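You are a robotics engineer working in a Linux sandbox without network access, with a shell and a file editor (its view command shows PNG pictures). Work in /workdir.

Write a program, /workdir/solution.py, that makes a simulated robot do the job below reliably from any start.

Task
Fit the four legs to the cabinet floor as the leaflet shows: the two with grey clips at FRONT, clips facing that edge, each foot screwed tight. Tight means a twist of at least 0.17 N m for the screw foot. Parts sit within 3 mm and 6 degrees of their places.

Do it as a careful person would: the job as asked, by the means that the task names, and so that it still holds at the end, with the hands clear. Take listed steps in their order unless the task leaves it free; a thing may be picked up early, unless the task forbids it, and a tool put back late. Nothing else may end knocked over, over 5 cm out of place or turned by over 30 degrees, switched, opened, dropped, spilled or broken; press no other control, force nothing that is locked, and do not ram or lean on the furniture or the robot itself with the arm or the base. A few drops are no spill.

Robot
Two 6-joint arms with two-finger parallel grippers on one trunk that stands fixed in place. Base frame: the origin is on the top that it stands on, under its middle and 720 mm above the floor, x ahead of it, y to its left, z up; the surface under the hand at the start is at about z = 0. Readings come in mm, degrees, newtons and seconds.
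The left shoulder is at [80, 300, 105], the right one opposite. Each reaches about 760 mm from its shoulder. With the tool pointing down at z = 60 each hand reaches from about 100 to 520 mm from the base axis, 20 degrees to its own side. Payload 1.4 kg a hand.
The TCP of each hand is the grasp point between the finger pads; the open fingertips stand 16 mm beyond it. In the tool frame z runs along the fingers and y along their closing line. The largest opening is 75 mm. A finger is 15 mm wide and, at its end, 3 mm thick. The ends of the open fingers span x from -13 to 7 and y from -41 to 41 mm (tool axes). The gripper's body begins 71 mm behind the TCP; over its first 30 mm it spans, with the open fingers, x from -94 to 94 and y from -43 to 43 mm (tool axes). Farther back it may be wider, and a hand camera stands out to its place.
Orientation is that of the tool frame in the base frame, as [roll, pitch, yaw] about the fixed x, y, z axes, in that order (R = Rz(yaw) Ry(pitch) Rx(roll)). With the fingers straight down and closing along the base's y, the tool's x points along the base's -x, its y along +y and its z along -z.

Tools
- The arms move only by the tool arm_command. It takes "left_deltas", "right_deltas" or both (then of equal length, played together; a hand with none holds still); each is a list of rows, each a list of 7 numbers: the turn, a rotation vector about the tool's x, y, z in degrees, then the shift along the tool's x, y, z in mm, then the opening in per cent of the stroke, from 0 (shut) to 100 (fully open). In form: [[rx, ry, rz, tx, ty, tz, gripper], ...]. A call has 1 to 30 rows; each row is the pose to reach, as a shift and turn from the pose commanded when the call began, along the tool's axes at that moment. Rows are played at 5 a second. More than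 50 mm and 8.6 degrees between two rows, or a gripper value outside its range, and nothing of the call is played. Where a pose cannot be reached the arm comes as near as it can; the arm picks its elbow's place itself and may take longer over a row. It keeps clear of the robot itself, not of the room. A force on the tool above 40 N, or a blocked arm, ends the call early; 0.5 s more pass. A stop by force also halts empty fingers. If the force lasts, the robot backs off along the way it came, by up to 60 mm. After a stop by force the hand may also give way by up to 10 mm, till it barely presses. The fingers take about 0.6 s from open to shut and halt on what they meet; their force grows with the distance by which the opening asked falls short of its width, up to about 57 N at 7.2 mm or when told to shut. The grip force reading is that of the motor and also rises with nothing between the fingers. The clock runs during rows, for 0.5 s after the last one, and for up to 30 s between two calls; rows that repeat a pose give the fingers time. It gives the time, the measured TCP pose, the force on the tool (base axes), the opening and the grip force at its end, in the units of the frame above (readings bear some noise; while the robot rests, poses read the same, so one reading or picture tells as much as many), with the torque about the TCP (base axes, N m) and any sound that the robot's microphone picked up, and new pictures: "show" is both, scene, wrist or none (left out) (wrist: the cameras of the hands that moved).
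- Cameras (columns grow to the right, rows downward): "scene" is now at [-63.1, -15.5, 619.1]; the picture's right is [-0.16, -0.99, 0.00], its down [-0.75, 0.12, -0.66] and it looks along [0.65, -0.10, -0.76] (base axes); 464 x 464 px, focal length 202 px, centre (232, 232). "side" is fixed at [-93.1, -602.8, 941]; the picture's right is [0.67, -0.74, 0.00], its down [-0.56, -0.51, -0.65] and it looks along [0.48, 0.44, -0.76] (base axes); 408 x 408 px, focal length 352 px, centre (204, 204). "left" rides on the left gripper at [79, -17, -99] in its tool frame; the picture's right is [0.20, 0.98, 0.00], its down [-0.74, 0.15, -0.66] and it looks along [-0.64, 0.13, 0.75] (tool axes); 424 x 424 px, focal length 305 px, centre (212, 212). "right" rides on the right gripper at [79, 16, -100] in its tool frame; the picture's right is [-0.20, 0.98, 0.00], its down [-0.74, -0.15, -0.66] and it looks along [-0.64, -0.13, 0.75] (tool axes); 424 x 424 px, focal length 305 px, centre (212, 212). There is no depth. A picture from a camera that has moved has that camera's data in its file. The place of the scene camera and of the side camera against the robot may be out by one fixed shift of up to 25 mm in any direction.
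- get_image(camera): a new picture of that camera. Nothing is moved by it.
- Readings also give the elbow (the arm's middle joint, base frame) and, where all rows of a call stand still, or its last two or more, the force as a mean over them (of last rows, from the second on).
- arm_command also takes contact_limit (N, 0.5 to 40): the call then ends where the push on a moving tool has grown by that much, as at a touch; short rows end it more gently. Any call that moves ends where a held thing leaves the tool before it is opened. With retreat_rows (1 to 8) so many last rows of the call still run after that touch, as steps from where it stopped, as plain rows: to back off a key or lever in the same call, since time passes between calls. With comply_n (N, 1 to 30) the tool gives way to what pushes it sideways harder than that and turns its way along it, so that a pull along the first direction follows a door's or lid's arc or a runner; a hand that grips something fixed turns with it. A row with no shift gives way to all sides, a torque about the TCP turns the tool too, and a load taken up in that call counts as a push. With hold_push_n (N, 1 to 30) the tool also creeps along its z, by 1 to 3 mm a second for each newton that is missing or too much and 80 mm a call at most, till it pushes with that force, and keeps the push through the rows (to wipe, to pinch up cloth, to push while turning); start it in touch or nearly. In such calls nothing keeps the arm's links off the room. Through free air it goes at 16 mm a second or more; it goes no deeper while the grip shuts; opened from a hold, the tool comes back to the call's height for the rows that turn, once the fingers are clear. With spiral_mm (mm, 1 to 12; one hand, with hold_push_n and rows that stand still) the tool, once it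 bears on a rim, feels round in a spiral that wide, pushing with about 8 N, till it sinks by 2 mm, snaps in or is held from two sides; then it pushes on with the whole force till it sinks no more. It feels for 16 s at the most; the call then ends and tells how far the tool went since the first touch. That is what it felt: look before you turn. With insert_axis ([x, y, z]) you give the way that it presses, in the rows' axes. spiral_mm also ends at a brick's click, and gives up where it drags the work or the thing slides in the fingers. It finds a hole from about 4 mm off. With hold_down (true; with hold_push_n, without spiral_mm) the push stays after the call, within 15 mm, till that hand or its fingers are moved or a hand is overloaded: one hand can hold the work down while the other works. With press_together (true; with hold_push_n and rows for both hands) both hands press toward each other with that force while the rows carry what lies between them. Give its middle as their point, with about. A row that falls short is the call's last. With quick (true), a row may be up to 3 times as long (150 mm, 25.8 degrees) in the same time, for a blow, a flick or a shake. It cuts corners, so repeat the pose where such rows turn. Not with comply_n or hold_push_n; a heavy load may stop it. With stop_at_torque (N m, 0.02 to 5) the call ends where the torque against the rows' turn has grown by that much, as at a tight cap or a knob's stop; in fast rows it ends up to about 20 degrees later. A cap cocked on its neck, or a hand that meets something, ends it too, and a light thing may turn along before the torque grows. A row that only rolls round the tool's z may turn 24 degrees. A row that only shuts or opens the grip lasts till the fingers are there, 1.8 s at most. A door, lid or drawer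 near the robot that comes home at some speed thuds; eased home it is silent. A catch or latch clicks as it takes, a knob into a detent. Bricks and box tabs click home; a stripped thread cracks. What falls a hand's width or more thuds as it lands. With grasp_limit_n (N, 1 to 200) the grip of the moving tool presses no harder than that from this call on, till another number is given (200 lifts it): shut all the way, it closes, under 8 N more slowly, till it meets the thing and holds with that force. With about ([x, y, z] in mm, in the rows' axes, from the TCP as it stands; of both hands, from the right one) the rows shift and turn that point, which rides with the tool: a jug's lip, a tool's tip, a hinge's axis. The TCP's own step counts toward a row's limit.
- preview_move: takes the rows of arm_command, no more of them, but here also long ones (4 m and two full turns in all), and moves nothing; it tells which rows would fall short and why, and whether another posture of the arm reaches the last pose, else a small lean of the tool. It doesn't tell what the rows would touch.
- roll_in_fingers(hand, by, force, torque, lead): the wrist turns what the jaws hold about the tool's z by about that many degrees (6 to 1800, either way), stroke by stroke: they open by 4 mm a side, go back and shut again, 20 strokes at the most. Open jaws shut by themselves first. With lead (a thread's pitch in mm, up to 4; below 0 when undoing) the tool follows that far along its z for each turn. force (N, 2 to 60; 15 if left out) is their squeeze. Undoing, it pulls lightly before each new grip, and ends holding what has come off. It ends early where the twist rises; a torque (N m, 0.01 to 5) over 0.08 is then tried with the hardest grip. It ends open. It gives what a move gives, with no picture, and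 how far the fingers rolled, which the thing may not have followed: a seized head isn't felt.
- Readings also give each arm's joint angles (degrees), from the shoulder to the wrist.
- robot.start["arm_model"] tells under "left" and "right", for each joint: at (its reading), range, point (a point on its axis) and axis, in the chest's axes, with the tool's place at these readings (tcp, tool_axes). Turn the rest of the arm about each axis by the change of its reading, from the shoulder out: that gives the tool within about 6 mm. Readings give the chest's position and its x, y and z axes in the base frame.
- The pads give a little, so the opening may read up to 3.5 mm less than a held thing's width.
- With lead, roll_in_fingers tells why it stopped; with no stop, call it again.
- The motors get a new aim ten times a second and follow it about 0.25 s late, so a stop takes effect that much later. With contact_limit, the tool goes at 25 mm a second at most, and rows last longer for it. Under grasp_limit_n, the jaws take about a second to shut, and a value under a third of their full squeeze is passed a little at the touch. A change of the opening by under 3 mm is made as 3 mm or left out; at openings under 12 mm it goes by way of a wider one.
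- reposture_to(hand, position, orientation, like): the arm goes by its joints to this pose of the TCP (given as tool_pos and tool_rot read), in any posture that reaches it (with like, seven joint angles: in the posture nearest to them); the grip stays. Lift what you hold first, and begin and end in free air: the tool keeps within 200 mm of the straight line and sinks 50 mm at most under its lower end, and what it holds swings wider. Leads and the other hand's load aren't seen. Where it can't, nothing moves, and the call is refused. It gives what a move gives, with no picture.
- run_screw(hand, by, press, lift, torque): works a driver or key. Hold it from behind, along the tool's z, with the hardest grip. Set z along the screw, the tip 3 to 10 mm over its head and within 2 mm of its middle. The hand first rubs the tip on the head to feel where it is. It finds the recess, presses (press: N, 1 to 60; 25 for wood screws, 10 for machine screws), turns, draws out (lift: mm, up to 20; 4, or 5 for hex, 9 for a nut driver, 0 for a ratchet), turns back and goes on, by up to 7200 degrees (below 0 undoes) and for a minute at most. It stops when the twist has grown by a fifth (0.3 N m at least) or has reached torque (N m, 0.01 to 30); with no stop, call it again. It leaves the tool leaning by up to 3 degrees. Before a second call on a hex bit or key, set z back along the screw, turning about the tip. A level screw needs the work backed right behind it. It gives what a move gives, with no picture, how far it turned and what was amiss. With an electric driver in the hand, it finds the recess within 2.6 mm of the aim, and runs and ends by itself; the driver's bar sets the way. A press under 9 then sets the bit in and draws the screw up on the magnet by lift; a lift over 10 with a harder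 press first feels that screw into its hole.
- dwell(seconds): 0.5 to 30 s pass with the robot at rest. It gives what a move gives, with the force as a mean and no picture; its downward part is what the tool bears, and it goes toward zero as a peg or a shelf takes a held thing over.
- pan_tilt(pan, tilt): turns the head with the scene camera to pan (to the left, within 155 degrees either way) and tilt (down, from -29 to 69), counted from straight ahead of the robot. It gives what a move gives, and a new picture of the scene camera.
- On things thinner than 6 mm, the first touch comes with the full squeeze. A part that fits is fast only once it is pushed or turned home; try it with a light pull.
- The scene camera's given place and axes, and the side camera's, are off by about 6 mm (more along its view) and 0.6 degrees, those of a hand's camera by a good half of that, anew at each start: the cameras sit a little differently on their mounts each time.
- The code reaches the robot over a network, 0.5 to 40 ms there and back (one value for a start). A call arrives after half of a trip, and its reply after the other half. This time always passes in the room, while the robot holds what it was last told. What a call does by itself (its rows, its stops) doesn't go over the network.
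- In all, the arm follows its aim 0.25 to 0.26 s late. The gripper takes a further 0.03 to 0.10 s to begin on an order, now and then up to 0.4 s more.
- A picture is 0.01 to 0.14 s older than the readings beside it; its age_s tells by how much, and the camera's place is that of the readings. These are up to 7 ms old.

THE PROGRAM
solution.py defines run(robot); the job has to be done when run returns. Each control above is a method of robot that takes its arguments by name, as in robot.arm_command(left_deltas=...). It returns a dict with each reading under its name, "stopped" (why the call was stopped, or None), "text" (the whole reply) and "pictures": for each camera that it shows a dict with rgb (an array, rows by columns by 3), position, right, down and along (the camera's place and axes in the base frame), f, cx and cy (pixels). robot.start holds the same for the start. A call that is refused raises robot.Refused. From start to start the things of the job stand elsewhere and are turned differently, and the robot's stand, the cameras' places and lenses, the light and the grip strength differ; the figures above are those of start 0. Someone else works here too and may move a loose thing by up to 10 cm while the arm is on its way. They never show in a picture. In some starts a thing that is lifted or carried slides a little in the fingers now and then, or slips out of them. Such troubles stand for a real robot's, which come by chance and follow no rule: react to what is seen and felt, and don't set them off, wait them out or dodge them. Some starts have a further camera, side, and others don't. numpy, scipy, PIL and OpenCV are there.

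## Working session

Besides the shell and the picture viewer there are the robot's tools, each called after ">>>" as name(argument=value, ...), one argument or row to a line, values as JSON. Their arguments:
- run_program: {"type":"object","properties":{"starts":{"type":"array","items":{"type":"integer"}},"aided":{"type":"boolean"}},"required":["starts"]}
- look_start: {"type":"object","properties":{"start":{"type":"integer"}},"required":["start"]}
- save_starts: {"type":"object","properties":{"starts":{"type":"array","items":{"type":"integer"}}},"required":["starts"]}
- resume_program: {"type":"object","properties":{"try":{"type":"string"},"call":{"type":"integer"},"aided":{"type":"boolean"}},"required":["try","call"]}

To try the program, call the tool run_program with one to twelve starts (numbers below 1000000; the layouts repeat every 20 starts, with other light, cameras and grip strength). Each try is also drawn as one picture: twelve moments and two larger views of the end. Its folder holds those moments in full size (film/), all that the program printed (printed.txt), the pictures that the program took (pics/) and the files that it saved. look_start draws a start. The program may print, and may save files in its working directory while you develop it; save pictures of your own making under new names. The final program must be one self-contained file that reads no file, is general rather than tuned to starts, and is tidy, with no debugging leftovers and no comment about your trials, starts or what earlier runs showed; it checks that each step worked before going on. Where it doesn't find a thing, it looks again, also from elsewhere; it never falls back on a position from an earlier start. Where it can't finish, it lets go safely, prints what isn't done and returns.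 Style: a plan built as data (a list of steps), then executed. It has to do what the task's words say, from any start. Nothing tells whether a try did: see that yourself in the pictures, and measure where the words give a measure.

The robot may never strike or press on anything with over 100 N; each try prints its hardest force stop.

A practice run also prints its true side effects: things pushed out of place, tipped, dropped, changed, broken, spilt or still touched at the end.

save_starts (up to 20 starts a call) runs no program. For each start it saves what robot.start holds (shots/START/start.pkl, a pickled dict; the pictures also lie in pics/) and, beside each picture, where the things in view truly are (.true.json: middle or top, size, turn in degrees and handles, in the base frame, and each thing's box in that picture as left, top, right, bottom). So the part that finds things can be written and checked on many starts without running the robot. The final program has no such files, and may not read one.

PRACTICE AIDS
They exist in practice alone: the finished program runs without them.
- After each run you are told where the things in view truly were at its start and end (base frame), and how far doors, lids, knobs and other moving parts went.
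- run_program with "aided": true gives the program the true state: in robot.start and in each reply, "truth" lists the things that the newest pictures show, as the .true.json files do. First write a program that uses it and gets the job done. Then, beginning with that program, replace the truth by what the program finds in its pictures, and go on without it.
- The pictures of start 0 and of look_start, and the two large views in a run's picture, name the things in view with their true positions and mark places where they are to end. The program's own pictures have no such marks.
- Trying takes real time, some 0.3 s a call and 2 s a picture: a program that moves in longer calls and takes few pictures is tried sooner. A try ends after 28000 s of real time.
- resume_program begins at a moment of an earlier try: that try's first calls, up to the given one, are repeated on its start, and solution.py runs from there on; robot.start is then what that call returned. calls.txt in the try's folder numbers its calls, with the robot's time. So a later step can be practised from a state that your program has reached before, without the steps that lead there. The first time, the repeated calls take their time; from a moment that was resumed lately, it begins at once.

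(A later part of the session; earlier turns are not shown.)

```bash
cd /workdir && sed -n 1,520p solution.py
```

```text
"""Fits four legs and their screw feet to a cabinet floor, in the order of the leaflet.

Lengths are in mm, angles in degrees, poses are 4 x 4 matrices (or stacks of them). The arms'
readings are some degrees out, so each arm first measures its own errors against the panel with
its hand camera. Every part is then found by fitting its outline to pictures. A part that slips
out of the fingers is searched for and set upright again, in as many grasps as that takes.
"""
from collections import Counter, namedtuple
from contextlib import suppress
from dataclasses import dataclass
from functools import partial
from itertools import product

import cv2
import numpy as np
from scipy.linalg import block_diag
from scipy.ndimage import map_coordinates
from scipy.optimize import least_squares
from scipy.spatial.transform import Rotation

# ---------------------------------------------------------------------------- poses

X, Y, Z = np.eye(3)


def rotation(vector):
    """The matrix of a rotation vector."""
    vector = np.radians(vector)
    angle = np.linalg.norm(vector, axis=-1)[..., None, None]
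    cross = vector[..., [[0, 2, 1], [2, 0, 0], [1, 0, 0]]] * [[0, -1, 1], [1, 0, -1], [-1, 1, 0]]
    return np.eye(3) + np.sinc(angle / np.pi) * cross + np.sinc(angle / 2 / np.pi) ** 2 / 2 * cross @ cross


def turn_of(frame):
    """The rotation vector of a pose or a matrix."""
    turns = Rotation.from_matrix(frame[..., :3, :3].reshape(-1, 3, 3)).as_rotvec()
    return np.degrees(turns).reshape(*frame.shape[:-2], 3)


def pose(position=(0, 0, 0), axes=np.eye(3)):
    result = np.zeros(np.broadcast_shapes(np.shape(position)[:-1], axes.shape[:-2]) + (4, 4))
    result[..., :3, :3], result[..., :3, 3], result[..., 3, 3] = axes, position, 1
    return result


def turned(angle, axis=Z):
    return pose(axes=rotation(np.multiply.outer(angle, axis)))


def nudge(step):
    """The pose for a rotation vector followed by a shift."""
    return pose(step[..., 3:], rotation(step[..., :3]))


def inverse(frame):
    axes = frame[..., :3, :3].swapaxes(-1, -2)
    return pose(-(axes @ frame[..., :3, 3:])[..., 0], axes)


def step_between(first, second):
    """The turn and shift, in the axes of the first pose, that lead to the second."""
    change = inverse(first) @ second
    return np.concatenate([turn_of(change), change[..., :3, 3]], -1)


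def carry(frame, points):
    """Points given in a frame, in the axes that the frame itself is given in."""
    shift = frame[:3, 3] if frame.ndim == 2 else frame[..., None, :3, 3]
    return np.asarray(points, float) @ frame[..., :3, :3].swapaxes(-1, -2) + shift


def raised(frame, height):
    return pose(np.multiply.outer(height, Z)) @ frame


def drawn_back(frame, distance):
    return frame @ pose(np.multiply.outer(distance, -Z))


def heading_of(vector):
    return np.degrees(np.arctan2(vector[..., 1], vector[..., 0]))


def tilt_of(frame):
    return np.degrees(np.arccos(np.clip(frame[..., 2, 2], -1, 1)))


def wrapped(angle, period=360):
    return (angle + period / 2) % period - period / 2


def hand_pose(position, heading, lean):
    """Fingers down, the camera looking toward heading, the fingertips leaning that way too."""
    return pose(position) @ turned(heading) @ turned(180 - np.asarray(lean), Y)


def length(vectors):
    return np.linalg.norm(vectors, axis=-1)


def unit(vectors):
    return vectors / (length(vectors)[..., None] + 1e-9)


def lattice(*values):
    """All combinations of the values, one in each row."""
    return np.stack(np.meshgrid(*values, indexing="ij"), -1).reshape(-1, len(values)).astype(float)


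# ---------------------------------------------------------------------------- shapes of the kit

BOARD_TOP, PANEL_TOP, SOCKET_TOP = 12.0, 30.0, 51.0
PANEL_HALF = (120.0, 132.0)          # the panel's x runs from its FRONT edge to its back
SOCKETS = {"front left": (-75, 90), "front right": (-75, -90), "rear left": (75, 90), "rear right": (75, -90)}
LEG_LENGTH, PEG_LENGTH, FOOT_LENGTH, HEAD_MIDDLE = 90.0, 18.0, 42.7, 35.5
STEM_LENGTH, PLAIN_STEM, PITCH = 20.0, 8.0, 3.0     # the stem drops PLAIN_STEM deep before its thread bites
END_FOR_END = pose(LEG_LENGTH * Z) @ turned(180, X)
KIT = {"clip leg": 2, "plain leg": 2, "foot": 4}

BACKGROUND, DARK, GREY, HIDDEN = range(4)
Mark = namedtuple("Mark", "corners solid outside_brighter")     # a flat polygon on top of a solid
Shape = namedtuple("Shape", "solids marks")


class Solid:
    """A convex piece. Its corners outline it; the box or upright cylinder round them keeps the arms off."""

    def __init__(self, corners, tone=DARK, is_round=False, ripple=0.0):
        self.corners, self.tone, self.is_round, self.ripple = corners, tone, is_round, ripple
        self.middle = (corners.max(0) + corners.min(0)) / 2
        self.half = (corners.max(0) - corners.min(0)) / 2

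    def distance(self, points):
        x, y, z = np.moveaxis(abs(points - self.middle) - self.half, -1, 0)
        if self.is_round:
            x, y = np.hypot(x + self.half[0], y + self.half[1]) - self.half[0], -1e3
        outside = np.sqrt(np.maximum(x, 0) ** 2 + np.maximum(y, 0) ** 2 + np.maximum(z, 0) ** 2)
        return outside + np.minimum(np.maximum(np.maximum(x, y), z), 0)


def ring(radius, z, middle=(0, 0), count=32):
    angle = np.arange(count) * 2 * np.pi / count
    return np.c_[middle[0] + radius * np.cos(angle), middle[1] + radius * np.sin(angle), np.full(count, z)]


def drum(*profile, middle=(0, 0), **looks):
    """A round solid from (radius, height) pairs."""
    return Solid(np.vstack([ring(radius, z, middle) for radius, z in profile]), is_round=True, **looks)


def block(half_x, half_y, zs, middle=(0, 0), **looks):
    return Solid(lattice((-half_x, half_x), (-half_y, half_y), zs) + [*middle, 0], **looks)


def panel_shape():
    solids, marks = [], []
    for x, y in SOCKETS.values():
        for dx, dy in ((26, 0), (-26, 0), (0, 26), (0, -26)):
            marks.append(Mark(ring(3.4, 33.9, (x + dx, y + dy), 16), len(solids), -1))
        solids.append(drum((32.9, PANEL_TOP), (32.9, 32.4), middle=(x, y)))
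        marks.append(Mark(block(13.45, 13.45, [SOCKET_TOP], (x, y)).corners, len(solids), 1))
        solids.append(block(17.1, 17.1, (33, SOCKET_TOP), (x, y)))
    return Shape(solids, marks)


def leg_shape(tube_bottom, *more):
    tube = drum((15.9, tube_bottom), (15.9, LEG_LENGTH))
    shoulder = drum((18.7, PEG_LENGTH), (18.7, 21), (16, 23))
    bore, rim = Mark(ring(11.25, LEG_LENGTH - 0.8), 0, 1), Mark(ring(15.9, LEG_LENGTH), 0, -1)
    return Shape([tube, shoulder, block(13, 13, (0, PEG_LENGTH)), *more], [bore, rim])


def foot_shape():
    head = drum((25.4, 30), (25.4, 41.2), ripple=0.8)
    pad = drum((21.5, 41.2), (21.5, FOOT_LENGTH))
    cone, collar = drum((16, 23.5), (24, 30)), drum((15, STEM_LENGTH), (15, 23.5))
    stem = drum((8.5, 0), (10, 2), (10, STEM_LENGTH), ripple=0.3)
    rims = [Mark(ring(25.4, 41.2), 0, -1), Mark(ring(21.5, FOOT_LENGTH), 1, -1)]
    return Shape([head, pad, cone, collar, stem], rims)


SHAPES = {
    "panel": panel_shape(),
    "plain leg": leg_shape(23),
    "clip leg": leg_shape(52, drum((15.9, 23), (15.9, 37)), drum((18.6, 37), (18.6, 52), tone=GREY),
                          block(1.9, 19.7, (32, 57.5), (-26.1, 0), tone=GREY)),
    "foot": foot_shape(),
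}


def panel_border():
    """Points on the edge of the panel's top, and for each the way out of the panel."""
    points, outward = [], []
    for axis, side in product((0, 1), (-1, 1)):
        for along in np.arange(6 - PANEL_HALF[1 - axis], PANEL_HALF[1 - axis], 6):
            points.append(np.roll([side * PANEL_HALF[axis], along], axis))
            outward.append(np.roll([side, 0], axis))
    return np.c_[points, np.full(len(points), PANEL_TOP)], np.c_[outward, np.zeros(len(points))]


BORDER, BORDER_OUT = panel_border()


@dataclass(eq=False)
class Part:
    """A part's z runs up its axis from the end of its peg or stem; a clip faces along -x."""
    kind: str
    pose: np.ndarray

    @property
    def solids(self):
        return SHAPES[self.kind].solids

    @property
    def corners(self):
        return np.vstack([solid.corners for solid in self.solids])

    @property
    def core(self):
        """The middle of its bulk, in its own frame."""
        return Z * {"panel": PANEL_TOP, "foot": 29.0}.get(self.kind, LEG_LENGTH / 2)

    @property
    def place(self):
        return carry(self.pose, self.core)

    def lowest(self, frames):
        """The height of its lowest corner in each of these poses."""
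        return carry(frames, self.corners)[..., 2].min(-1)


# ---------------------------------------------------------------------------- shape of the gripper

STROKE = 75.0
# The corners of a finger that outline it for the hand camera: tool x, depth from the pad, tool z.
FINGER_OUTLINE = np.array([(-51.6, 2.33, -38.0), (-6.13, -0.24, 13.37), (6.85, 0.47, 15.89),
                           (6.85, 2.52, 15.89), (7.06, 7.44, -12.59), (7.22, 19.64, -42.0)])
FINGER_EDGES = [(0, 1, np.linspace(0.1, 0.93, 14)), (1, 2, np.linspace(0.2, 0.8, 4)),
                (3, 4, np.linspace(0.15, 0.85, 6)), (4, 5, np.linspace(0.1, 0.9, 12))]
FINGER_SECTIONS = [lattice((-7, 7), (0, 3), [16]), lattice((-28, 7), (0, 8), [-12]),
                   lattice((-70, 14), (0, 32), [-70])]
GRIPPER_BODY = lattice((-50, 22), (-90, 90), (-90, -61))
# Rows of balls that fill a finger: tool z, radius, first and last tool x, how many.
FINGER_ROWS = [(14.5, 1.5, -5.5, 5.5, 3), (7, 2.3, -11.5, 4.7, 3), (-2, 3.1, -17, 4, 4), (-12, 4, -24, 3, 4),
               (-24, 7, -33, 1, 4), (-40, 11, -45, -2, 4), (-60, 17, -80, -2, 4)]
# Balls round the gripper's rail and motor, with some room to spare: tool x, y, z and radius.
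BODY_BALLS = np.vstack([lattice((-80, -56, -32, -6), (-34, 0, 34), [-84], [20]),
                        lattice([-44], [0], (-112, -140), [40])])


def finger_solids(width):
    return [(np.vstack(FINGER_SECTIONS[i:i + 2]) + Y * width / 2) * [1, side, 1]
            for side in (-1, 1) for i in (0, 1)]


def finger_edges(width):
    """Points on the outlines of both fingers, with the way the outline runs at each."""
    points = np.array([FINGER_OUTLINE[a] * (1 - t) + FINGER_OUTLINE[b] * t
                       for a, b, spread in FINGER_EDGES for t in spread]) + Y * width / 2
    ways = np.array([FINGER_OUTLINE[b] - FINGER_OUTLINE[a] for a, b, spread in FINGER_EDGES for _ in spread])
    return np.vstack([points, points * [1, -1, 1]]), np.vstack([ways, ways * [-1, 1, -1]])


def finger_balls(width):
    return np.array([(x, side * (width / 2 + radius), z, radius) for side in (-1, 1)
                     for z, radius, first, last, count in FINGER_ROWS for x in np.linspace(first, last, count)])
# ---------------------------------------------------------------------------- pictures

SHADE, BLUE = 0, 1     # channels: black plastic is darkest in one, white and grey stand out in the other
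Edges = namedtuple("Edges", "points normals signs channels slack")


class Fit(namedtuple("Fit", "pose support count")):
    """A fitted pose. Of so many points of its outline, the share called support lies on edges."""

    @property
    def merit(self):
        """The number of points on edges, beyond those that chance puts there."""
        return (self.support - 0.3) * self.count


class View:
    """A picture with the pose of its camera and, for a hand camera, of the gripper in it."""

    def __init__(self, picture, camera=None, tool=None, width=None, white=None):
        self.rgb = picture["rgb"].astype(np.float32)
        self.focal = picture["f"]
        self.centre = np.array([picture["cx"], picture["cy"]]) - 0.5
        self.size = np.array(self.rgb.shape[1::-1])
        self.camera = camera_pose(picture) if camera is None else camera
        self.to_camera = inverse(self.camera)
        gain = 200 / max(np.percentile(self.rgb[..., 1], 95), 60)
        self.channels = [cv2.GaussianBlur(self.rgb @ np.float32(mix) * gain, (0, 0), 0.6)
                         for mix in ((0.4, 0.7, -0.1), (0, 0.2, 0.8))]
        self.white = white
        self.body = self.mask([] if tool is None else [carry(tool, GRIPPER_BODY)])
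        fingers = [] if tool is None else [carry(tool, solid) for solid in finger_solids(width)]
        self.gripper = self.body | self.mask(fingers)

    def local(self, points):
        return carry(self.to_camera, points)

    def pixels(self, local):
        return self.centre + self.focal * local[..., :2] / np.maximum(local[..., 2:], 1)

    def project(self, points):
        return self.pixels(self.local(points))

    def scale(self, points):
        """Pixels to the mm at these points."""
        return self.focal / np.maximum(self.local(points)[..., 2], 40)

    def inside(self, pixels, margin=5):
        return ((pixels > margin) & (pixels < self.size - 1 - margin)).all(-1)

    def lookup(self, image, pixels):
        index = np.clip(np.rint(pixels), 0, self.size - 1).astype(int)
        return image[index[..., 1], index[..., 0]]

    def sees(self, points):
        local = self.local(points)
        pixels = self.pixels(local)
        return (local[..., 2] > 40) & self.inside(pixels) & ~self.lookup(self.gripper, pixels)

    def paint(self, image, corners, value):
        local = self.local(corners)
        if local[:, 2].min() > 15:
            fill(image, self.pixels(local), value)

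    def mask(self, solids, margin=3):
        image = np.zeros(self.rgb.shape[:2], np.uint8)
        for corners in solids:
            self.paint(image, corners, 1)
        return cv2.dilate(image, np.ones((2 * margin + 1,) * 2, np.uint8)) > 0

    def evidence(self, known):
        """Near 1 on black plastic that nothing known explains, less on grey, -1 on wood, green and white."""
        colour = cv2.GaussianBlur(self.rgb, (0, 0), 0.8) / np.float32(self.white)
        light = colour.mean(-1)
        blueness = (colour[..., 2] - colour[..., 1]) / (light + 0.1)
        neutral = (blueness + 0.17 - 0.11 * light) / 0.035
        value = np.clip(np.minimum(neutral, np.interp(light, (0.28, 0.4, 0.62, 0.78), (1, 0.4, 0.3, -1))), -1, 1)
        explained = self.mask([carry(part.pose, solid.corners) for part in known for solid in part.solids], 2)
        return np.where(explained | self.gripper, 0, value).astype(np.float32)

    def find_edges(self, pixels, normals, signs, channels, reach):
        """Offset along each normal of the likeliest edge, and a weight for its contrast."""
        steps = np.arange(-reach - 1.5, reach + 1.51, 0.5)
        spots = (pixels[:, None, None] + steps[:, None, None] * normals[:, None, None]
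                 + np.array([-1, 0, 1])[:, None] * (normals[:, ::-1] * [1, -1])[:, None, None])
        profile = np.zeros(spots.shape[:2])
        for index, image in enumerate(self.channels):
            chosen = spots[channels == index]
            profile[channels == index] = map_coordinates(
                image, [chosen[..., 1], chosen[..., 0]], order=1, mode="nearest").mean(-1)
        slope = profile[:, 2:] - profile[:, :-2]
        slope = np.where(signs[:, None] == 0, abs(slope), slope * signs[:, None])
        before, at, after, steps = slope[:, :-2], slope[:, 1:-1], slope[:, 2:], steps[2:-2]
        score = at * (at >= before) * (at >= after) * np.exp(-0.6 * (steps / reach) ** 2)
        best = np.arange(len(pixels)), score.argmax(1)
        bend = np.minimum(before[best] - 2 * at[best] + after[best], -1e-6)
        offset = steps[best[1]] + np.clip(0.25 * (before[best] - after[best]) / bend, -0.5, 0.5)
        return offset, np.clip(at[best] / 12, 0, 1) * (score[best] > 3)


def camera_pose(picture):
    axes = np.array([picture["right"], picture["down"], picture["along"]]).T
    return pose(picture["position"], rotation(turn_of(axes)))


def fill(image, pixels, value):
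    cv2.fillConvexPoly(image, cv2.convexHull(np.rint(pixels * 16).astype(np.int32)), value, shift=4)


def outline(view, corners, spacing=3.5):
    """Points along the outline of a convex solid, with the outward normals in the picture."""
    local = view.local(corners)
    if local[:, 2].min() < 25:
        return np.zeros((0, 3)), np.zeros((0, 2))
    pixels = view.pixels(local)
    first = cv2.convexHull(pixels.astype(np.float32), returnPoints=False)[:, 0]
    second = np.roll(first, -1)
    sides = pixels[second] - pixels[first]
    ends = np.r_[0, np.cumsum(length(sides) + 1e-6)]
    spots = np.arange(spacing / 2, ends[-1], spacing)
    side = np.searchsorted(ends, spots) - 1
    share = ((spots - ends[side]) / np.diff(ends)[side])[:, None]
    near, far = (1 - share) / local[first[side], 2:], share / local[second[side], 2:]
    points = (corners[first[side]] * near + corners[second[side]] * far) / (near + far)
    normals = unit(sides[side, ::-1] * [1, -1])
    normals *= np.sign(((pixels[first[side]] - pixels.mean(0)) * normals).sum(1))[:, None]
    return points, normals


class Sketch:
    """Which solid each pixel of a view should show if a part lay at a given pose among the others."""

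    def __init__(self, view, part, frame, others, held):
        self.view, self.part, self.frame = view, part, frame
        placed = [(frame, solid) for solid in part.solids]
        placed += [(other.pose, solid) for other in others if other is not part for solid in other.solids]
        self.tones = np.array([solid.tone for _, solid in placed] + [HIDDEN, BACKGROUND])
        self.nothing, own = len(placed) + 1, len(part.solids)
        self.owner = np.full(view.rgb.shape[:2], self.nothing, np.uint8)
        depths = [solid.distance(carry(inverse(at), view.camera[:3, 3])) for at, solid in placed]
        for index in np.argsort(depths)[::-1]:
            view.paint(self.owner, carry(placed[index][0], placed[index][1].corners), int(index))
        self.owner[view.body | (view.gripper & ((self.owner >= own) | (not held)))] = len(placed)

    def owners(self, points, normals, *distances):
        pixels = self.view.project(points)
        return [self.view.lookup(self.owner, pixels + distance * normals) for distance in distances]

    def stretches(self):
        """Stretches of edge: points, normals, which of them show, the step's sign, its channel, ripple."""
        view, frame, tones = self.view, self.frame, self.tones
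        for index, solid in enumerate(self.part.solids):
            points, normals = outline(view, carry(frame, solid.corners))
            inner, outer, beyond = self.owners(points, normals, -1.5, 2, 4.5)
            free = (inner == index) & (tones[outer] == tones[beyond])
            steps = {DARK: ((BACKGROUND, 1, SHADE), (GREY, 1, BLUE)),
                     GREY: ((BACKGROUND, 0, BLUE), (DARK, -1, BLUE))}[solid.tone]
            for tone, sign, channel in steps:
                yield points, normals, free & (tones[outer] == tone), sign, channel, solid.ripple
        for mark in SHAPES[self.part.kind].marks:
            corners = carry(frame, mark.corners)
            lit = mark.outside_brighter > 0 or tilt_of(frame) < 30
            if lit and unit(view.camera[:3, 3] - corners[0]) @ frame[:3, 2] > 0.2:
                points, normals = outline(view, corners)
                inner, outer = self.owners(points, normals, -2, 1.5)
                shown = (inner == mark.solid) & (outer == mark.solid)
                yield points, normals, shown, mark.outside_brighter, SHADE, self.part.solids[mark.solid].ripple
        if self.part.kind == "panel":
            points, outward = carry(frame, BORDER), BORDER_OUT @ frame[:3, :3].T
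            pixels = view.project(points)
            normals = unit(view.project(points + np.cross(outward, frame[:3, 2])) - pixels)[:, ::-1] * [1, -1]
            normals *= np.sign(((view.project(points + outward) - pixels) * normals).sum(1))[:, None]
            free = (np.array(self.owners(points, normals, -5, 0, 5)) == self.nothing).all(0)
            yield points, normals, free & (view.local(points)[:, 2] > 30), -1, BLUE, 0

    def edges(self):
        """The part's edges that should show as a step in brightness."""
        found = []
        for points, normals, shown, sign, channel, ripple in self.stretches():
            shown = shown & self.view.inside(self.view.project(points))
            found.append((points[shown], normals[shown], np.full(shown.sum(), sign),
                          np.full(shown.sum(), channel), 1 + ripple * self.view.scale(points[shown])))
        return Edges(*[np.concatenate(column) for column in zip(*found)])


def rough_step(view, edges, pivot, spread):
    """The small move about pivot that puts an outline best on the steps in the picture."""
    chosen = np.flatnonzero(edges.signs != 0)
    chosen = chosen[::max(1, len(chosen) // 120)]
    if len(chosen) < 12:
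        return np.zeros(6)
    points, normals = carry(inverse(pivot), edges.points[chosen]), edges.normals[chosen]
    random = np.random.default_rng(0)
    steps = random.normal(size=(2500, 6)) * spread * 1.3
    for gap, scatter in ((6, 0.3), (4, 0.15), (3, 0.07), (2, 0)):
        pixels = view.pixels(carry(view.to_camera @ pivot @ nudge(steps), points))
        blurred = np.dstack([cv2.GaussianBlur(image, (0, 0), gap / 2) for image in view.channels])
        contrast = view.lookup(blurred, pixels + gap * normals) - view.lookup(blurred, pixels - gap * normals)
        contrast = contrast[:, np.arange(len(chosen)), edges.channels[chosen]] * edges.signs[chosen]
        seen = view.inside(pixels) & ~view.lookup(view.body, pixels)
        score = (np.tanh(contrast / 40) * seen).mean(1) - 0.004 * ((steps / spread) ** 2).sum(1)
        best = steps[np.argsort(-score)[:30]]
        steps = np.vstack([best, np.repeat(best, 30, 0) + random.normal(size=(900, 6)) * spread * scatter])
    return best[0]


def edge_misses(sketch, pivot, step, shift, reach):
    """For each edge point: how far off it is found, its weight and slack, and its slopes by step and by shift."""
    view, edges = sketch.view, sketch.edges()
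    pixels = view.project(edges.points)
    offset, weight = view.find_edges(pixels + shift, edges.normals, edges.signs, edges.channels, reach)
    moves = pivot @ nudge(step + np.eye(6) * 0.01) @ inverse(pivot @ nudge(step))
    slopes = ((view.project(carry(moves, edges.points)) - pixels) * edges.normals).sum(-1).T / 0.01
    return offset, weight, edges.slack, slopes, edges.normals


def fit_part(views, part, others, spread, pivot=None, held=False, search=False):
    """Fits a part's pose to its edges. spread: how far it may have turned and shifted about pivot.

    As the camera's poses never quite agree, each of several pictures may shift a little too.
    """
    pivot = pose(part.place) if pivot is None else pivot
    relative = inverse(pivot) @ part.pose
    spreads = np.r_[spread, np.full(2 * len(views), 0.35 if len(views) > 1 else 0.001)]
    starts = [(np.zeros(6), (3, 3, 2.5)), (np.zeros(6), (7, 5, 3, 2.5, 2.5))]
    if search:
        edges = Sketch(views[0], part, part.pose, others, held).edges()
        starts.append((rough_step(views[0], edges, pivot, spreads[:6]), (7, 5, 3, 2.5, 2.5)))
    fits = [Fit(part.pose, 0.0, 0)]
    for step, reaches in starts:
        values = np.r_[step, np.zeros(2 * len(views))]
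        for reach in reaches:
            frame = pivot @ nudge(values[:6]) @ relative
            sketches = [Sketch(view, part, frame, others, held) for view in views]
            *columns, normals = zip(*[edge_misses(sketch, pivot, values[:6], shift, reach)
                                      for sketch, shift in zip(sketches, values[6:].reshape(-1, 2))])
            offset, weight, slack, slopes = map(np.concatenate, columns)
            slopes, change = np.c_[slopes, block_diag(*normals)], np.zeros(len(values))
            for _ in range(5):
                miss = (offset - slopes @ change) / slack
                trust = weight / slack ** 2 / (1 + (miss * 4 / reach) ** 2)
                change = np.linalg.solve(slopes.T @ (slopes * trust[:, None]) + np.diag(spreads ** -2),
                                         slopes.T @ (offset * trust) - values / spreads ** 2)
            values = values + change
        if len(miss) >= 20:
            support = np.mean((abs(miss) < 1) * np.minimum(2 * weight, 1))
            fits.append(Fit(pivot @ nudge(values[:6]) @ relative, support, len(miss)))
    return best_fit(fits)


def best_fit(fits):
    return max(fits, key=lambda fit: fit.merit)


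def spun_fits(views, part, others, spread, step):
```

```bash
cd /workdir && sed -n 520,960p solution.py
```

```text
def spun_fits(views, part, others, spread, step):
    """The fits of a part that start from each further step of a turn about its axis."""
    others = [other for other in others if other is not part]
    return [fit_part(views, Part(part.kind, frame), others, spread)
            for frame in part.pose @ turned(np.arange(step, 360, step))]


def fit_mount(views, mount):
    """The camera's place on the gripper, from the open fingers' outlines; also the root of its information."""
    spread, step = np.array([0.2, 0.2, 0.2, 2.2, 2.2, 4.0]), np.zeros(6)
    points, ways = finger_edges(STROKE)
    for reach in (22, 18, 14, 10, 7, 5, 3, 3):
        information, pull = np.diag(spread ** -2), -step / spread ** 2
        to_camera = inverse(mount @ nudge(step))
        shifted = inverse(mount @ nudge(step + np.eye(6) * 0.01))
        for view in views:
            pixels = view.pixels(carry(to_camera, points))
            normals = unit(view.pixels(carry(to_camera, points + 0.01 * ways)) - pixels)[:, ::-1] * [1, -1]
            offset, weight = view.find_edges(pixels, normals, np.ones(len(pixels)),
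                                             np.full(len(pixels), SHADE), reach)
            weight *= view.inside(pixels) / (1 + (offset * 4 / reach) ** 2) * 6 / len(views)
            slopes = ((view.pixels(carry(shifted, points)) - pixels) * normals).sum(-1).T / 0.01
            information = information + slopes.T @ (slopes * weight[:, None])
            pull = pull + slopes.T @ (offset * weight)
        step = step + np.linalg.solve(information, pull)
    return mount @ nudge(step), np.linalg.cholesky(information).T


# ---------------------------------------------------------------------------- searching


def find_panel(view):
    """The panel in a picture from afar: a white rectangle with four black sockets. Returns pose, score."""
    cell, reach = 3.0, 62
    xs, ys = np.arange(-100, 850, cell), np.arange(-650, 650, cell)
    pixels = view.project(lattice(xs, ys, [34])).reshape(len(xs), len(ys), 2).astype(np.float32)
    plan = cv2.remap(view.channels[BLUE], pixels[..., 0], pixels[..., 1], cv2.INTER_LINEAR, borderValue=90)
    offsets = np.arange(-reach, reach + 1) * cell
    patch = lattice(offsets, offsets, [0]).reshape(len(offsets), len(offsets), 3)
    best = (-1.0, None)
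    for heading in np.arange(-90, 90, 3.0):
        local = abs(carry(turned(-heading), patch)[..., :2])
        template = np.where((local < PANEL_HALF).all(-1), 1.0, 0.4)
        template[length(local - SOCKETS["rear left"]) < 33] = 0
        mask = (local < np.add(PANEL_HALF, 15)).all(-1)
        template = ((template - template[mask].mean()) * mask).astype(np.float32)
        mask = mask.astype(np.float32)
        total, squares = (cv2.matchTemplate(image, mask, cv2.TM_CCORR) for image in (plan, plan ** 2))
        scatter = np.sqrt(np.maximum(squares - total ** 2 / mask.sum(), 100 * mask.sum()))
        score = cv2.matchTemplate(plan, template, cv2.TM_CCORR) / scatter / np.linalg.norm(template)
        _, peak, _, (column, row) = cv2.minMaxLoc(score)
        if peak > best[0]:
            best = peak, pose((xs[row + reach], ys[column + reach], 0)) @ turned(heading)
    return best[1], best[0]


def panel_colours(view, panel, xs, ys):
    """The colours that a view shows on a patch of the panel's top."""
    points = carry(panel.pose, lattice(xs, ys, [PANEL_TOP]))
    return view.lookup(view.rgb, view.project(points[view.sees(points)]))


def ink_near_edge(views, panel, side):
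    """How much print shows between the two sockets along one of the panel's long edges."""
    amounts = []
    for view in views:
        light = panel_colours(view, panel, side * np.arange(85, 115), np.arange(-32, 33)).sum(-1)
        if len(light) > 1500:
            amounts.append(1 - np.percentile(light, 4) / np.median(light))
    return np.median(amounts) if amounts else 0.0


def find_spots(views, known, points, middle, count):
    """Those of the points about middle where the views agree on a part-sized patch of unexplained plastic."""
    total, sightings = np.zeros(len(points)), np.zeros(len(points))
    for view in views:
        evidence, scale = view.evidence(known), view.scale(middle)
        patches = (cv2.GaussianBlur(evidence, (0, 0), 7 * scale)
                   - np.maximum(cv2.GaussianBlur(evidence, (0, 0), 45 * scale), 0))
        seen = view.sees(points)
        total[seen] += view.lookup(patches, view.project(points[seen]))
        sightings += seen
    score, spots = total / (sightings + 1) * (sightings > 1), []
    while len(spots) < count and score.max() > 0.15:
        spots.append(points[score.argmax()])
        score[length((points - spots[-1]) * [1, 1, 0.5]) < 40] = 0
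    return spots


def covered(views, evidence, part, frames):
    """For each pose, the area of plastic that the part's silhouette covers, less that of other things.

    A clip may shine as brightly as those, so whatever it covers never counts against a pose.
    """
    total = np.zeros(len(frames))
    for view, values in zip(views, evidence):
        pixels = [view.project(carry(frames, solid.corners)) for solid in part.solids]
        every = np.concatenate(pixels, 1)
        lows = np.clip(every.min(1), 0, view.size).astype(int)
        highs = np.clip(every.max(1) + 2, 0, view.size).astype(int)
        area = view.scale(part.place) ** -2
        for index, (low, high) in enumerate(zip(lows, highs)):
            window = values[low[1]:high[1], low[0]:high[0]]
            if window.size:
                tones = np.full(window.shape, BACKGROUND, np.uint8)
                for solid, corners in zip(part.solids, pixels):
                    fill(tones, corners[index] - low, solid.tone)
                total[index] += window[(tones == DARK) | ((tones == GREY) & (window > 0))].sum() * area
    return total


def match_silhouette(views, known, part, starts, spread, chains, floor):
    """Poses above a floor that cover the plastic well, best first, each climbed to from one of the best starts."""
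    def afloat(frames):
        return raised(frames, np.maximum(floor - part.lowest(frames), 0))

    evidence = [view.evidence(known) for view in views]
    random, starts = np.random.default_rng(0), afloat(starts)
    frames = starts[np.argsort(-covered(views, evidence, part, starts))[:chains]]
    for share in np.geomspace(1, 0.1, 10):
        steps = random.normal(size=(20, 1, 6)) * spread * share
        steps[0] = 0
        pivots = pose(carry(frames, [part.core])[:, 0])
        trials = afloat(pivots @ nudge(steps) @ inverse(pivots) @ frames)
        scores = covered(views, evidence, part, trials.reshape(-1, 4, 4)).reshape(trials.shape[:2])
        frames = trials[scores.argmax(0), np.arange(len(frames))]
    return frames[np.argsort(-scores.max(0))]


def filled_share(views, part, others):
    """How much of the part's tube or head shows plastic, in the view where that is least."""
    shares = []
    for view in views:
        values = view.evidence([other for other in others if other is not part])
        clip = view.mask([carry(part.pose, solid.corners) for solid in part.solids if solid.tone == GREY], 0)
        values = np.where(clip, 0, values)[view.mask([carry(part.pose, part.solids[0].corners)], 0)]
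        if np.count_nonzero(values) > max(150, 0.3 * len(values)):
            shares.append(np.mean(values[values != 0] > 0))
    return min(shares, default=0.0)


def band_contrast(views, part):
    """How many times brighter a leg's middle is than its tube, as it is where a clip's grey band or plate shows."""
    contrasts = []
    for view in views:
        facing = 17 * unit(carry(inverse(part.pose), view.camera[:3, 3]) * [1, 1, 0])
        lines = [carry(part.pose, facing + np.outer(heights, Z)) for heights in (range(40, 50), range(60, 86))]
        band, tube = (view.project(line[view.sees(line)]) for line in lines)
        if len(band) == 10 and len(tube) > 10 and length(band[0] - band[-1]) > 3:
            band, tube = (view.lookup(view.channels[BLUE], pixels) + 10 for pixels in (band, tube))
            contrasts.append(np.median(band) / np.percentile(tube, 30))
    return np.median(contrasts) if contrasts else np.nan


def roughness(views, part, others):
    """How much the brightness changes along a leg's upper tube."""
    changes = []
    for view in views:
        facing = heading_of(carry(inverse(part.pose), view.camera[:3, 3]))
        lines = carry(part.pose @ turned(facing + np.arange(-45, 46, 15)), lattice([16], [0], range(61, 84, 2)))
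        pixels = view.project(lines)
        shown = view.sees(lines) & (view.lookup(Sketch(view, part, part.pose, others, False).owner, pixels) == 0)
        light = np.log(view.lookup(view.channels[SHADE], pixels).clip(0) + 15)
        changes.extend(abs(light[:, 2:] - light[:, :-2])[shown[:, 2:] & shown[:, :-2]])
    return np.mean(changes) if len(changes) > 30 else np.nan


def is_reversed(views, part, others):
    """Whether a leg's pose puts the smooth tube where the shoulder and peg show, whose outline is much the same."""
    return roughness(views, part, others) > roughness(views, Part(part.kind, part.pose @ END_FOR_END), others)
# ---------------------------------------------------------------------------- kinematics

JOINTS = [0, 1, 3, 4, 5, 6]      # the readings list a seventh joint that this arm lacks
ERROR_SPREAD = np.array([3.0] * 6 + [0.6, 0.6, 2.0, 20.0, 20.0, 5.0])    # joint zeros, then the base
NO_ERRORS = np.zeros(12)


def read_pose(reading, hand):
    roll, pitch, yaw = reading[hand + "_tool_rot"]
    return pose(reading[hand + "_tool_pos"]) @ turned(yaw, Z) @ turned(pitch, Y) @ turned(roll, X)


class Linkage:
    """An arm's kinematics, with the errors that lie between its readings and the true poses."""

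    def __init__(self, start, hand):
        model = start["arm_model"][hand]
        chest = pose(start["chest position"], np.array(start["chest axes"]).T)
        self.hand = hand
        self.rest = np.array(model["at"])[JOINTS]
        self.low, self.high = np.array(model["range"])[JOINTS].T
        self.points = carry(chest, np.array(model["point"])[JOINTS])
        self.axes = unit(np.array(model["axis"])[JOINTS] @ chest[:3, :3].T)
        self.tool = chest @ pose(model["tcp"], rotation(turn_of(np.array(model["tool_axes"]).T)))
        self.errors = NO_ERRORS
        self.mount = inverse(read_pose(start, hand)) @ camera_pose(start["pictures"][hand])

    @property
    def base(self):
        return self.points[0] + self.errors[9:]

    def angles(self, reading):
        return np.array(reading[self.hand + "_joint angles"])[JOINTS]

    def forward(self, angles, errors=None):
        """The tool's pose, and the axis and a point of each joint."""
        errors = self.errors if errors is None else errors
        turns = rotation((angles + errors[:6] - self.rest)[..., None] * self.axes)
        joints = pose(self.points - (turns @ self.points[..., None])[..., 0], turns)
        links = [pose(self.points[0]) @ nudge(errors[6:]) @ pose(-self.points[0])]
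        for index in range(6):
            links.append(links[-1] @ joints[..., index, :, :])
        links = np.stack(links[1:], -3)
        axes = (links[..., :3, :3] @ self.axes[..., None])[..., 0]
        points = (links[..., :3, :3] @ self.points[..., None])[..., 0] + links[..., :3, 3]
        return links[..., -1, :, :] @ self.tool, axes, points

    def true_pose(self, reading, errors=None):
        angles = self.angles(reading)
        bent, straight = self.forward(angles, errors)[0], self.forward(angles, NO_ERRORS)[0]
        return bent @ inverse(straight) @ read_pose(reading, self.hand)

    def solve(self, targets):
        """Joint readings for true poses, and how far they stay from the limits (below 0: out of reach)."""
        goals = targets.reshape(-1, 4, 4)
        angles = np.tile(self.rest, (len(goals), 1))
        swing = heading_of(carry(goals, [(-44, 0, -166)])[:, 0] - self.base)
        angles[:, 0] += wrapped(swing - heading_of(self.tool[:3, 3] - self.points[0])) * self.axes[0, 2]
        angles[:, 5] += wrapped(heading_of(goals[:, :3, 1]) - heading_of(self.tool[:3, 1]) - swing) * self.axes[5, 2]
        active = np.arange(len(goals))
        for _ in range(20):
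            frames, axes, points = self.forward(angles[active])
            turn = np.degrees(np.cross(frames[:, :3, :3], goals[active, :3, :3], axis=1).sum(-1) / 2)
            miss = np.c_[turn * 3, goals[active, :3, 3] - frames[:, :3, 3]]
            slopes = np.concatenate([axes * 3, np.radians(np.cross(axes, frames[:, None, :3, 3] - points))], -1)
            change = np.linalg.solve(slopes @ slopes.swapaxes(1, 2) + 0.02 * np.eye(6), slopes @ miss[..., None])
            change = change[..., 0] * 25 / np.maximum(abs(change).max(1), 25)
            angles[active] = np.clip(angles[active] + change, self.low - 40, self.high + 40)
            active = active[length(miss) > 0.05]
            if not len(active):
                break
        room = np.minimum(angles - self.low, self.high - angles).min(1)
        room[abs(self.forward(angles)[0] - goals).max((1, 2)) > 0.2] = -99
        return angles.reshape(*targets.shape[:-2], 6), room.reshape(targets.shape[:-2])

    def calibrate(self, sightings, mount, root):
        """Fits the errors and the camera's mount to sightings: (reading, true camera pose). Returns the misses."""
        def misses(values):
            seen = [step_between(self.true_pose(reading, values[:12]) @ mount @ nudge(values[12:]), camera)
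                    / [0.12, 0.12, 0.12, 0.6, 0.6, 0.6] for reading, camera in sightings]
            return np.concatenate(seen + [values[:12] / ERROR_SPREAD, root @ values[12:]])

        result = least_squares(misses, np.r_[self.errors, np.zeros(6)], loss="soft_l1", f_scale=2)
        self.errors, self.mount = result.x[:12], mount @ nudge(result.x[12:])
        return np.sqrt(np.mean(result.fun[:6 * len(sightings)].reshape(-1, 6) ** 2, axis=1))


# ---------------------------------------------------------------------------- the work area

AMPLE = 20.0          # more clearance than this counts for no more
WORK_DEPTH = 180.0    # from the panel's middle to a little behind the board
SAFE_HEIGHT = 125.0   # above any part that may stand or lie where it isn't known to


class Mishap(Exception):
    """A step went wrong in a way that another attempt may mend."""


class Bench:
    """What is known of the work area: the panel on its board, the parts, and what the arms must keep off."""

    def __init__(self):
        self.panel = None
        self.board = np.eye(4)       # under the panel, its x away from the robot
        self.site = np.eye(4)        # where the board was first seen
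        self.depth = WORK_DEPTH      # how far behind the site's middle the hands have to go
        self.holders = []            # places on the board
        self.parts = []              # legs and feet whose places are known
        self.seated = {}             # those in their places, by (kind, socket)
        self.astray = True           # whether some part's place is not known

    @property
    def known(self):
        return [self.panel, *self.parts]

    def add(self, part):
        self.parts.append(part)
        self.depth = max(self.depth, carry(inverse(self.site), part.place)[0] + 60)

    def seat(self, kind, socket):
        """Where a part comes to rest when it is put in; a foot then has yet to be screwed down."""
        height = SOCKET_TOP - PEG_LENGTH + (LEG_LENGTH - PLAIN_STEM) * (kind == "foot")
        return self.panel.pose @ pose((*SOCKETS[socket], height))

    def move_panel(self, frame):
        """Seated parts go with the panel, and the board does too where the move is more than their play."""
        change = frame @ inverse(self.panel.pose)
        far = length(frame[:3, 3] - self.panel.pose[:3, 3]) > 15
        for part in self.known if far else [self.panel, *self.seated.values()]:
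            part.pose = change @ part.pose
        if far:
            self.board = change @ self.board

    def floors(self):
        """The flat tops that things can lie on, as (pose, solid)."""
        ys = [0] + [y for _, y in self.holders]
        low, high = min(ys) - 30, max(ys) + 30
        return [(np.eye(4), block(2000, 2000, (-200, 0))),
                (self.board, block(PANEL_HALF[0] + 13, (high - low) / 2, (-200, BOARD_TOP), (0, (high + low) / 2))),
                (self.board, block(PANEL_HALF[0] + 13, PANEL_HALF[1] + 13, (-200, 24))),
                (self.panel.pose, block(*PANEL_HALF, (-200, PANEL_TOP)))]

    def ground(self, points):
        """The height of the floor under these points."""
        below = points * [1, 1, 0] - Z
        return np.max([(solid.distance(carry(inverse(frame), below)) < 0) * solid.corners[:, 2].max()
                       for frame, solid in self.floors()], axis=0)

    def floor_near(self, point):
        """A height that a part near this point cannot seem to lie under."""
        return self.ground(point + ring(25, 0, count=8)).min() - 3

    def things(self):
        holders = [(self.board, block(20, 20, (0, 26), place)) for place in self.holders]
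        return holders + [(part.pose, solid) for part in self.known for solid in part.solids]

    def bears(self, part):
        """Whether a part in its pose would touch anything that it could rest on."""
        points = carry(part.pose, np.vstack([part.corners, ring(16, part.core[2])]))
        return clearance(points, 0, self.floors() + self.things()) < 9

    def surroundings(self):
        """Room that is left to the leaflet, the next bench and whatever else is behind the work."""
        near, far = (self.site @ pose(depth * X) @ turned(19, Y) for depth in (WORK_DEPTH, self.depth))
        return [(near, block(500, 500, (-500, 1000), (500, -630))), (far, block(500, 2000, (-500, 1000), (500, 0))),
                (self.site, block(500, 500, (0, 160), (645, 820)))]

    def hiding_room(self):
        """Room that a stray part may take up: anywhere on the floors, or on top of a leg."""
        tops = [(part.pose, drum((35, LEG_LENGTH), (35, LEG_LENGTH + FOOT_LENGTH)))
                for (kind, _), part in self.seated.items() if kind != "foot"]
        return [(np.eye(4), block(2000, 2000, (-200, SAFE_HEIGHT))), *tops]

    def obstacles(self):
        return self.floors() + self.things() + self.surroundings() + self.hiding_room() * self.astray


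def clearance(centres, radii, obstacles, ample=AMPLE):
    """The least gap between each set of balls and the obstacles."""
    flat, radii = centres.reshape(-1, 3), np.broadcast_to(radii, centres.shape[:-1]).ravel()
    gaps, bottoms = np.full(len(flat), ample), flat[:, 2] - radii - ample
    for frame, solid in obstacles:
        near = np.flatnonzero(bottoms < carry(frame, solid.corners)[:, 2].max())
        gaps[near] = np.minimum(gaps[near], solid.distance(carry(inverse(frame), flat[near])) - radii[near])
    return gaps.reshape(centres.shape[:-1]).min(-1)


# ---------------------------------------------------------------------------- moving

ROWS_PER_CALL, ROW_TURN, TRAVEL_PACE = 20, 6.0, 25.0
SLIDE = 24.0          # so far a load may slide in the fingers and yet be held
Load = namedtuple("Load", "part hold width")     # hold: the part's pose in the tool frame


class Arm:
    """One arm with its gripper and camera. All poses that it takes and gives are true ones."""

    def __init__(self, robot, hand, bench):
        self.robot, self.hand, self.bench = robot, hand, bench
        self.link = Linkage(robot.start, hand)
        self.reading, self.aim = robot.start, read_pose(robot.start, hand)
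        self.opening, self.load, self.white, self.other = STROKE, None, None, None
        self.dead_ends = []          # poses that it failed to get to or to grip at, in the present step

    @property
    def pose(self):
        return self.link.true_pose(self.reading)

    @property
    def angles(self):
        return self.link.angles(self.reading)

    @property
    def width(self):
        return self.reading[self.hand + "_width"]

    @property
    def twist(self):
        """The torque that resists a clockwise turn."""
        return self.reading[self.hand + "_moment"][2]

    def radial(self, point):
        return heading_of(point - self.link.base)

    # -- planning

    def balls(self, angles, width, load=None):
        """Centres and radii of balls that fill the hand, its load, the wrist and the forearm."""
        tool, _, joints = self.link.forward(angles)
        hand = [finger_balls(width), BODY_BALLS, [(*self.link.mount[:3, 3], 24)]]
        if load:
            corners = carry(load.hold, load.part.corners[::3])
            hand.append(np.c_[corners, np.ones(len(corners))])
        hand = np.vstack(hand)
        forearm = [joints[..., 3:4, :] * (1 - t) + joints[..., 2:3, :] * t for t in (0.2, 0.4, 0.6)]
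        centres = np.concatenate([carry(tool, hand[:, :3]), joints[..., 3:, :], *forearm], -2)
        return centres, np.r_[hand[:, 3], 48, 48, 42, 45, 45, 45]

    def trunk(self):
        """The robot's mast, and its shoulders on their plates."""
        bases = [pose(arm.link.base * [1, 1, 0]) for arm in (self, self.other)]
        mast = (bases[0] + bases[1]) / 2 @ pose(-60 * X)
        return [(mast, drum((55, 0), (55, 50))), (mast, drum((35, 0), (35, 700))),
                *product(bases, (drum((68, 0), (68, 140)), block(50, 100, (0, 12), (-20, 0))))]

    def obstacles(self):
        centres, radii = self.other.balls(self.other.angles, STROKE)
        other_arm = np.eye(4), Solid(np.vstack([centres - radii[:, None], centres + radii[:, None]]))
        return self.bench.obstacles() + self.trunk() + [other_arm]

    def ease(self, targets, width, load=None):
        """For each pose the lesser of its clearance and its distance from the joints' limits."""
        ease = np.full(targets.shape[:-2], -99.0)
        chosen = targets[..., 2, 2] < -0.5
        for failed in self.dead_ends:
            chosen &= length(step_between(failed, targets)) > 12
        if chosen.any():
            angles, room = self.link.solve(targets[chosen])
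            reached = room > 4.5
            chosen[chosen] = reached
            if reached.any():
                gaps = clearance(*self.balls(angles[reached], width, load), self.obstacles())
                ease[chosen] = np.minimum(room[reached] - 3, gaps)
        return ease

    def stepped(self, waypoints, pace, turn):
        """Joint angles along straight lines between the waypoints, so many mm and degrees apart at most."""
        fine = np.vstack([np.linspace(a, b, 40) for a, b in zip(waypoints, waypoints[1:])])
        tools = self.link.forward(fine)[0]
        steps = step_between(tools[:-1], tools[1:])
        way = np.r_[0, np.cumsum(np.maximum(length(steps[:, :3]) / turn, length(steps[:, 3:]) / pace) + 1e-6)]
```

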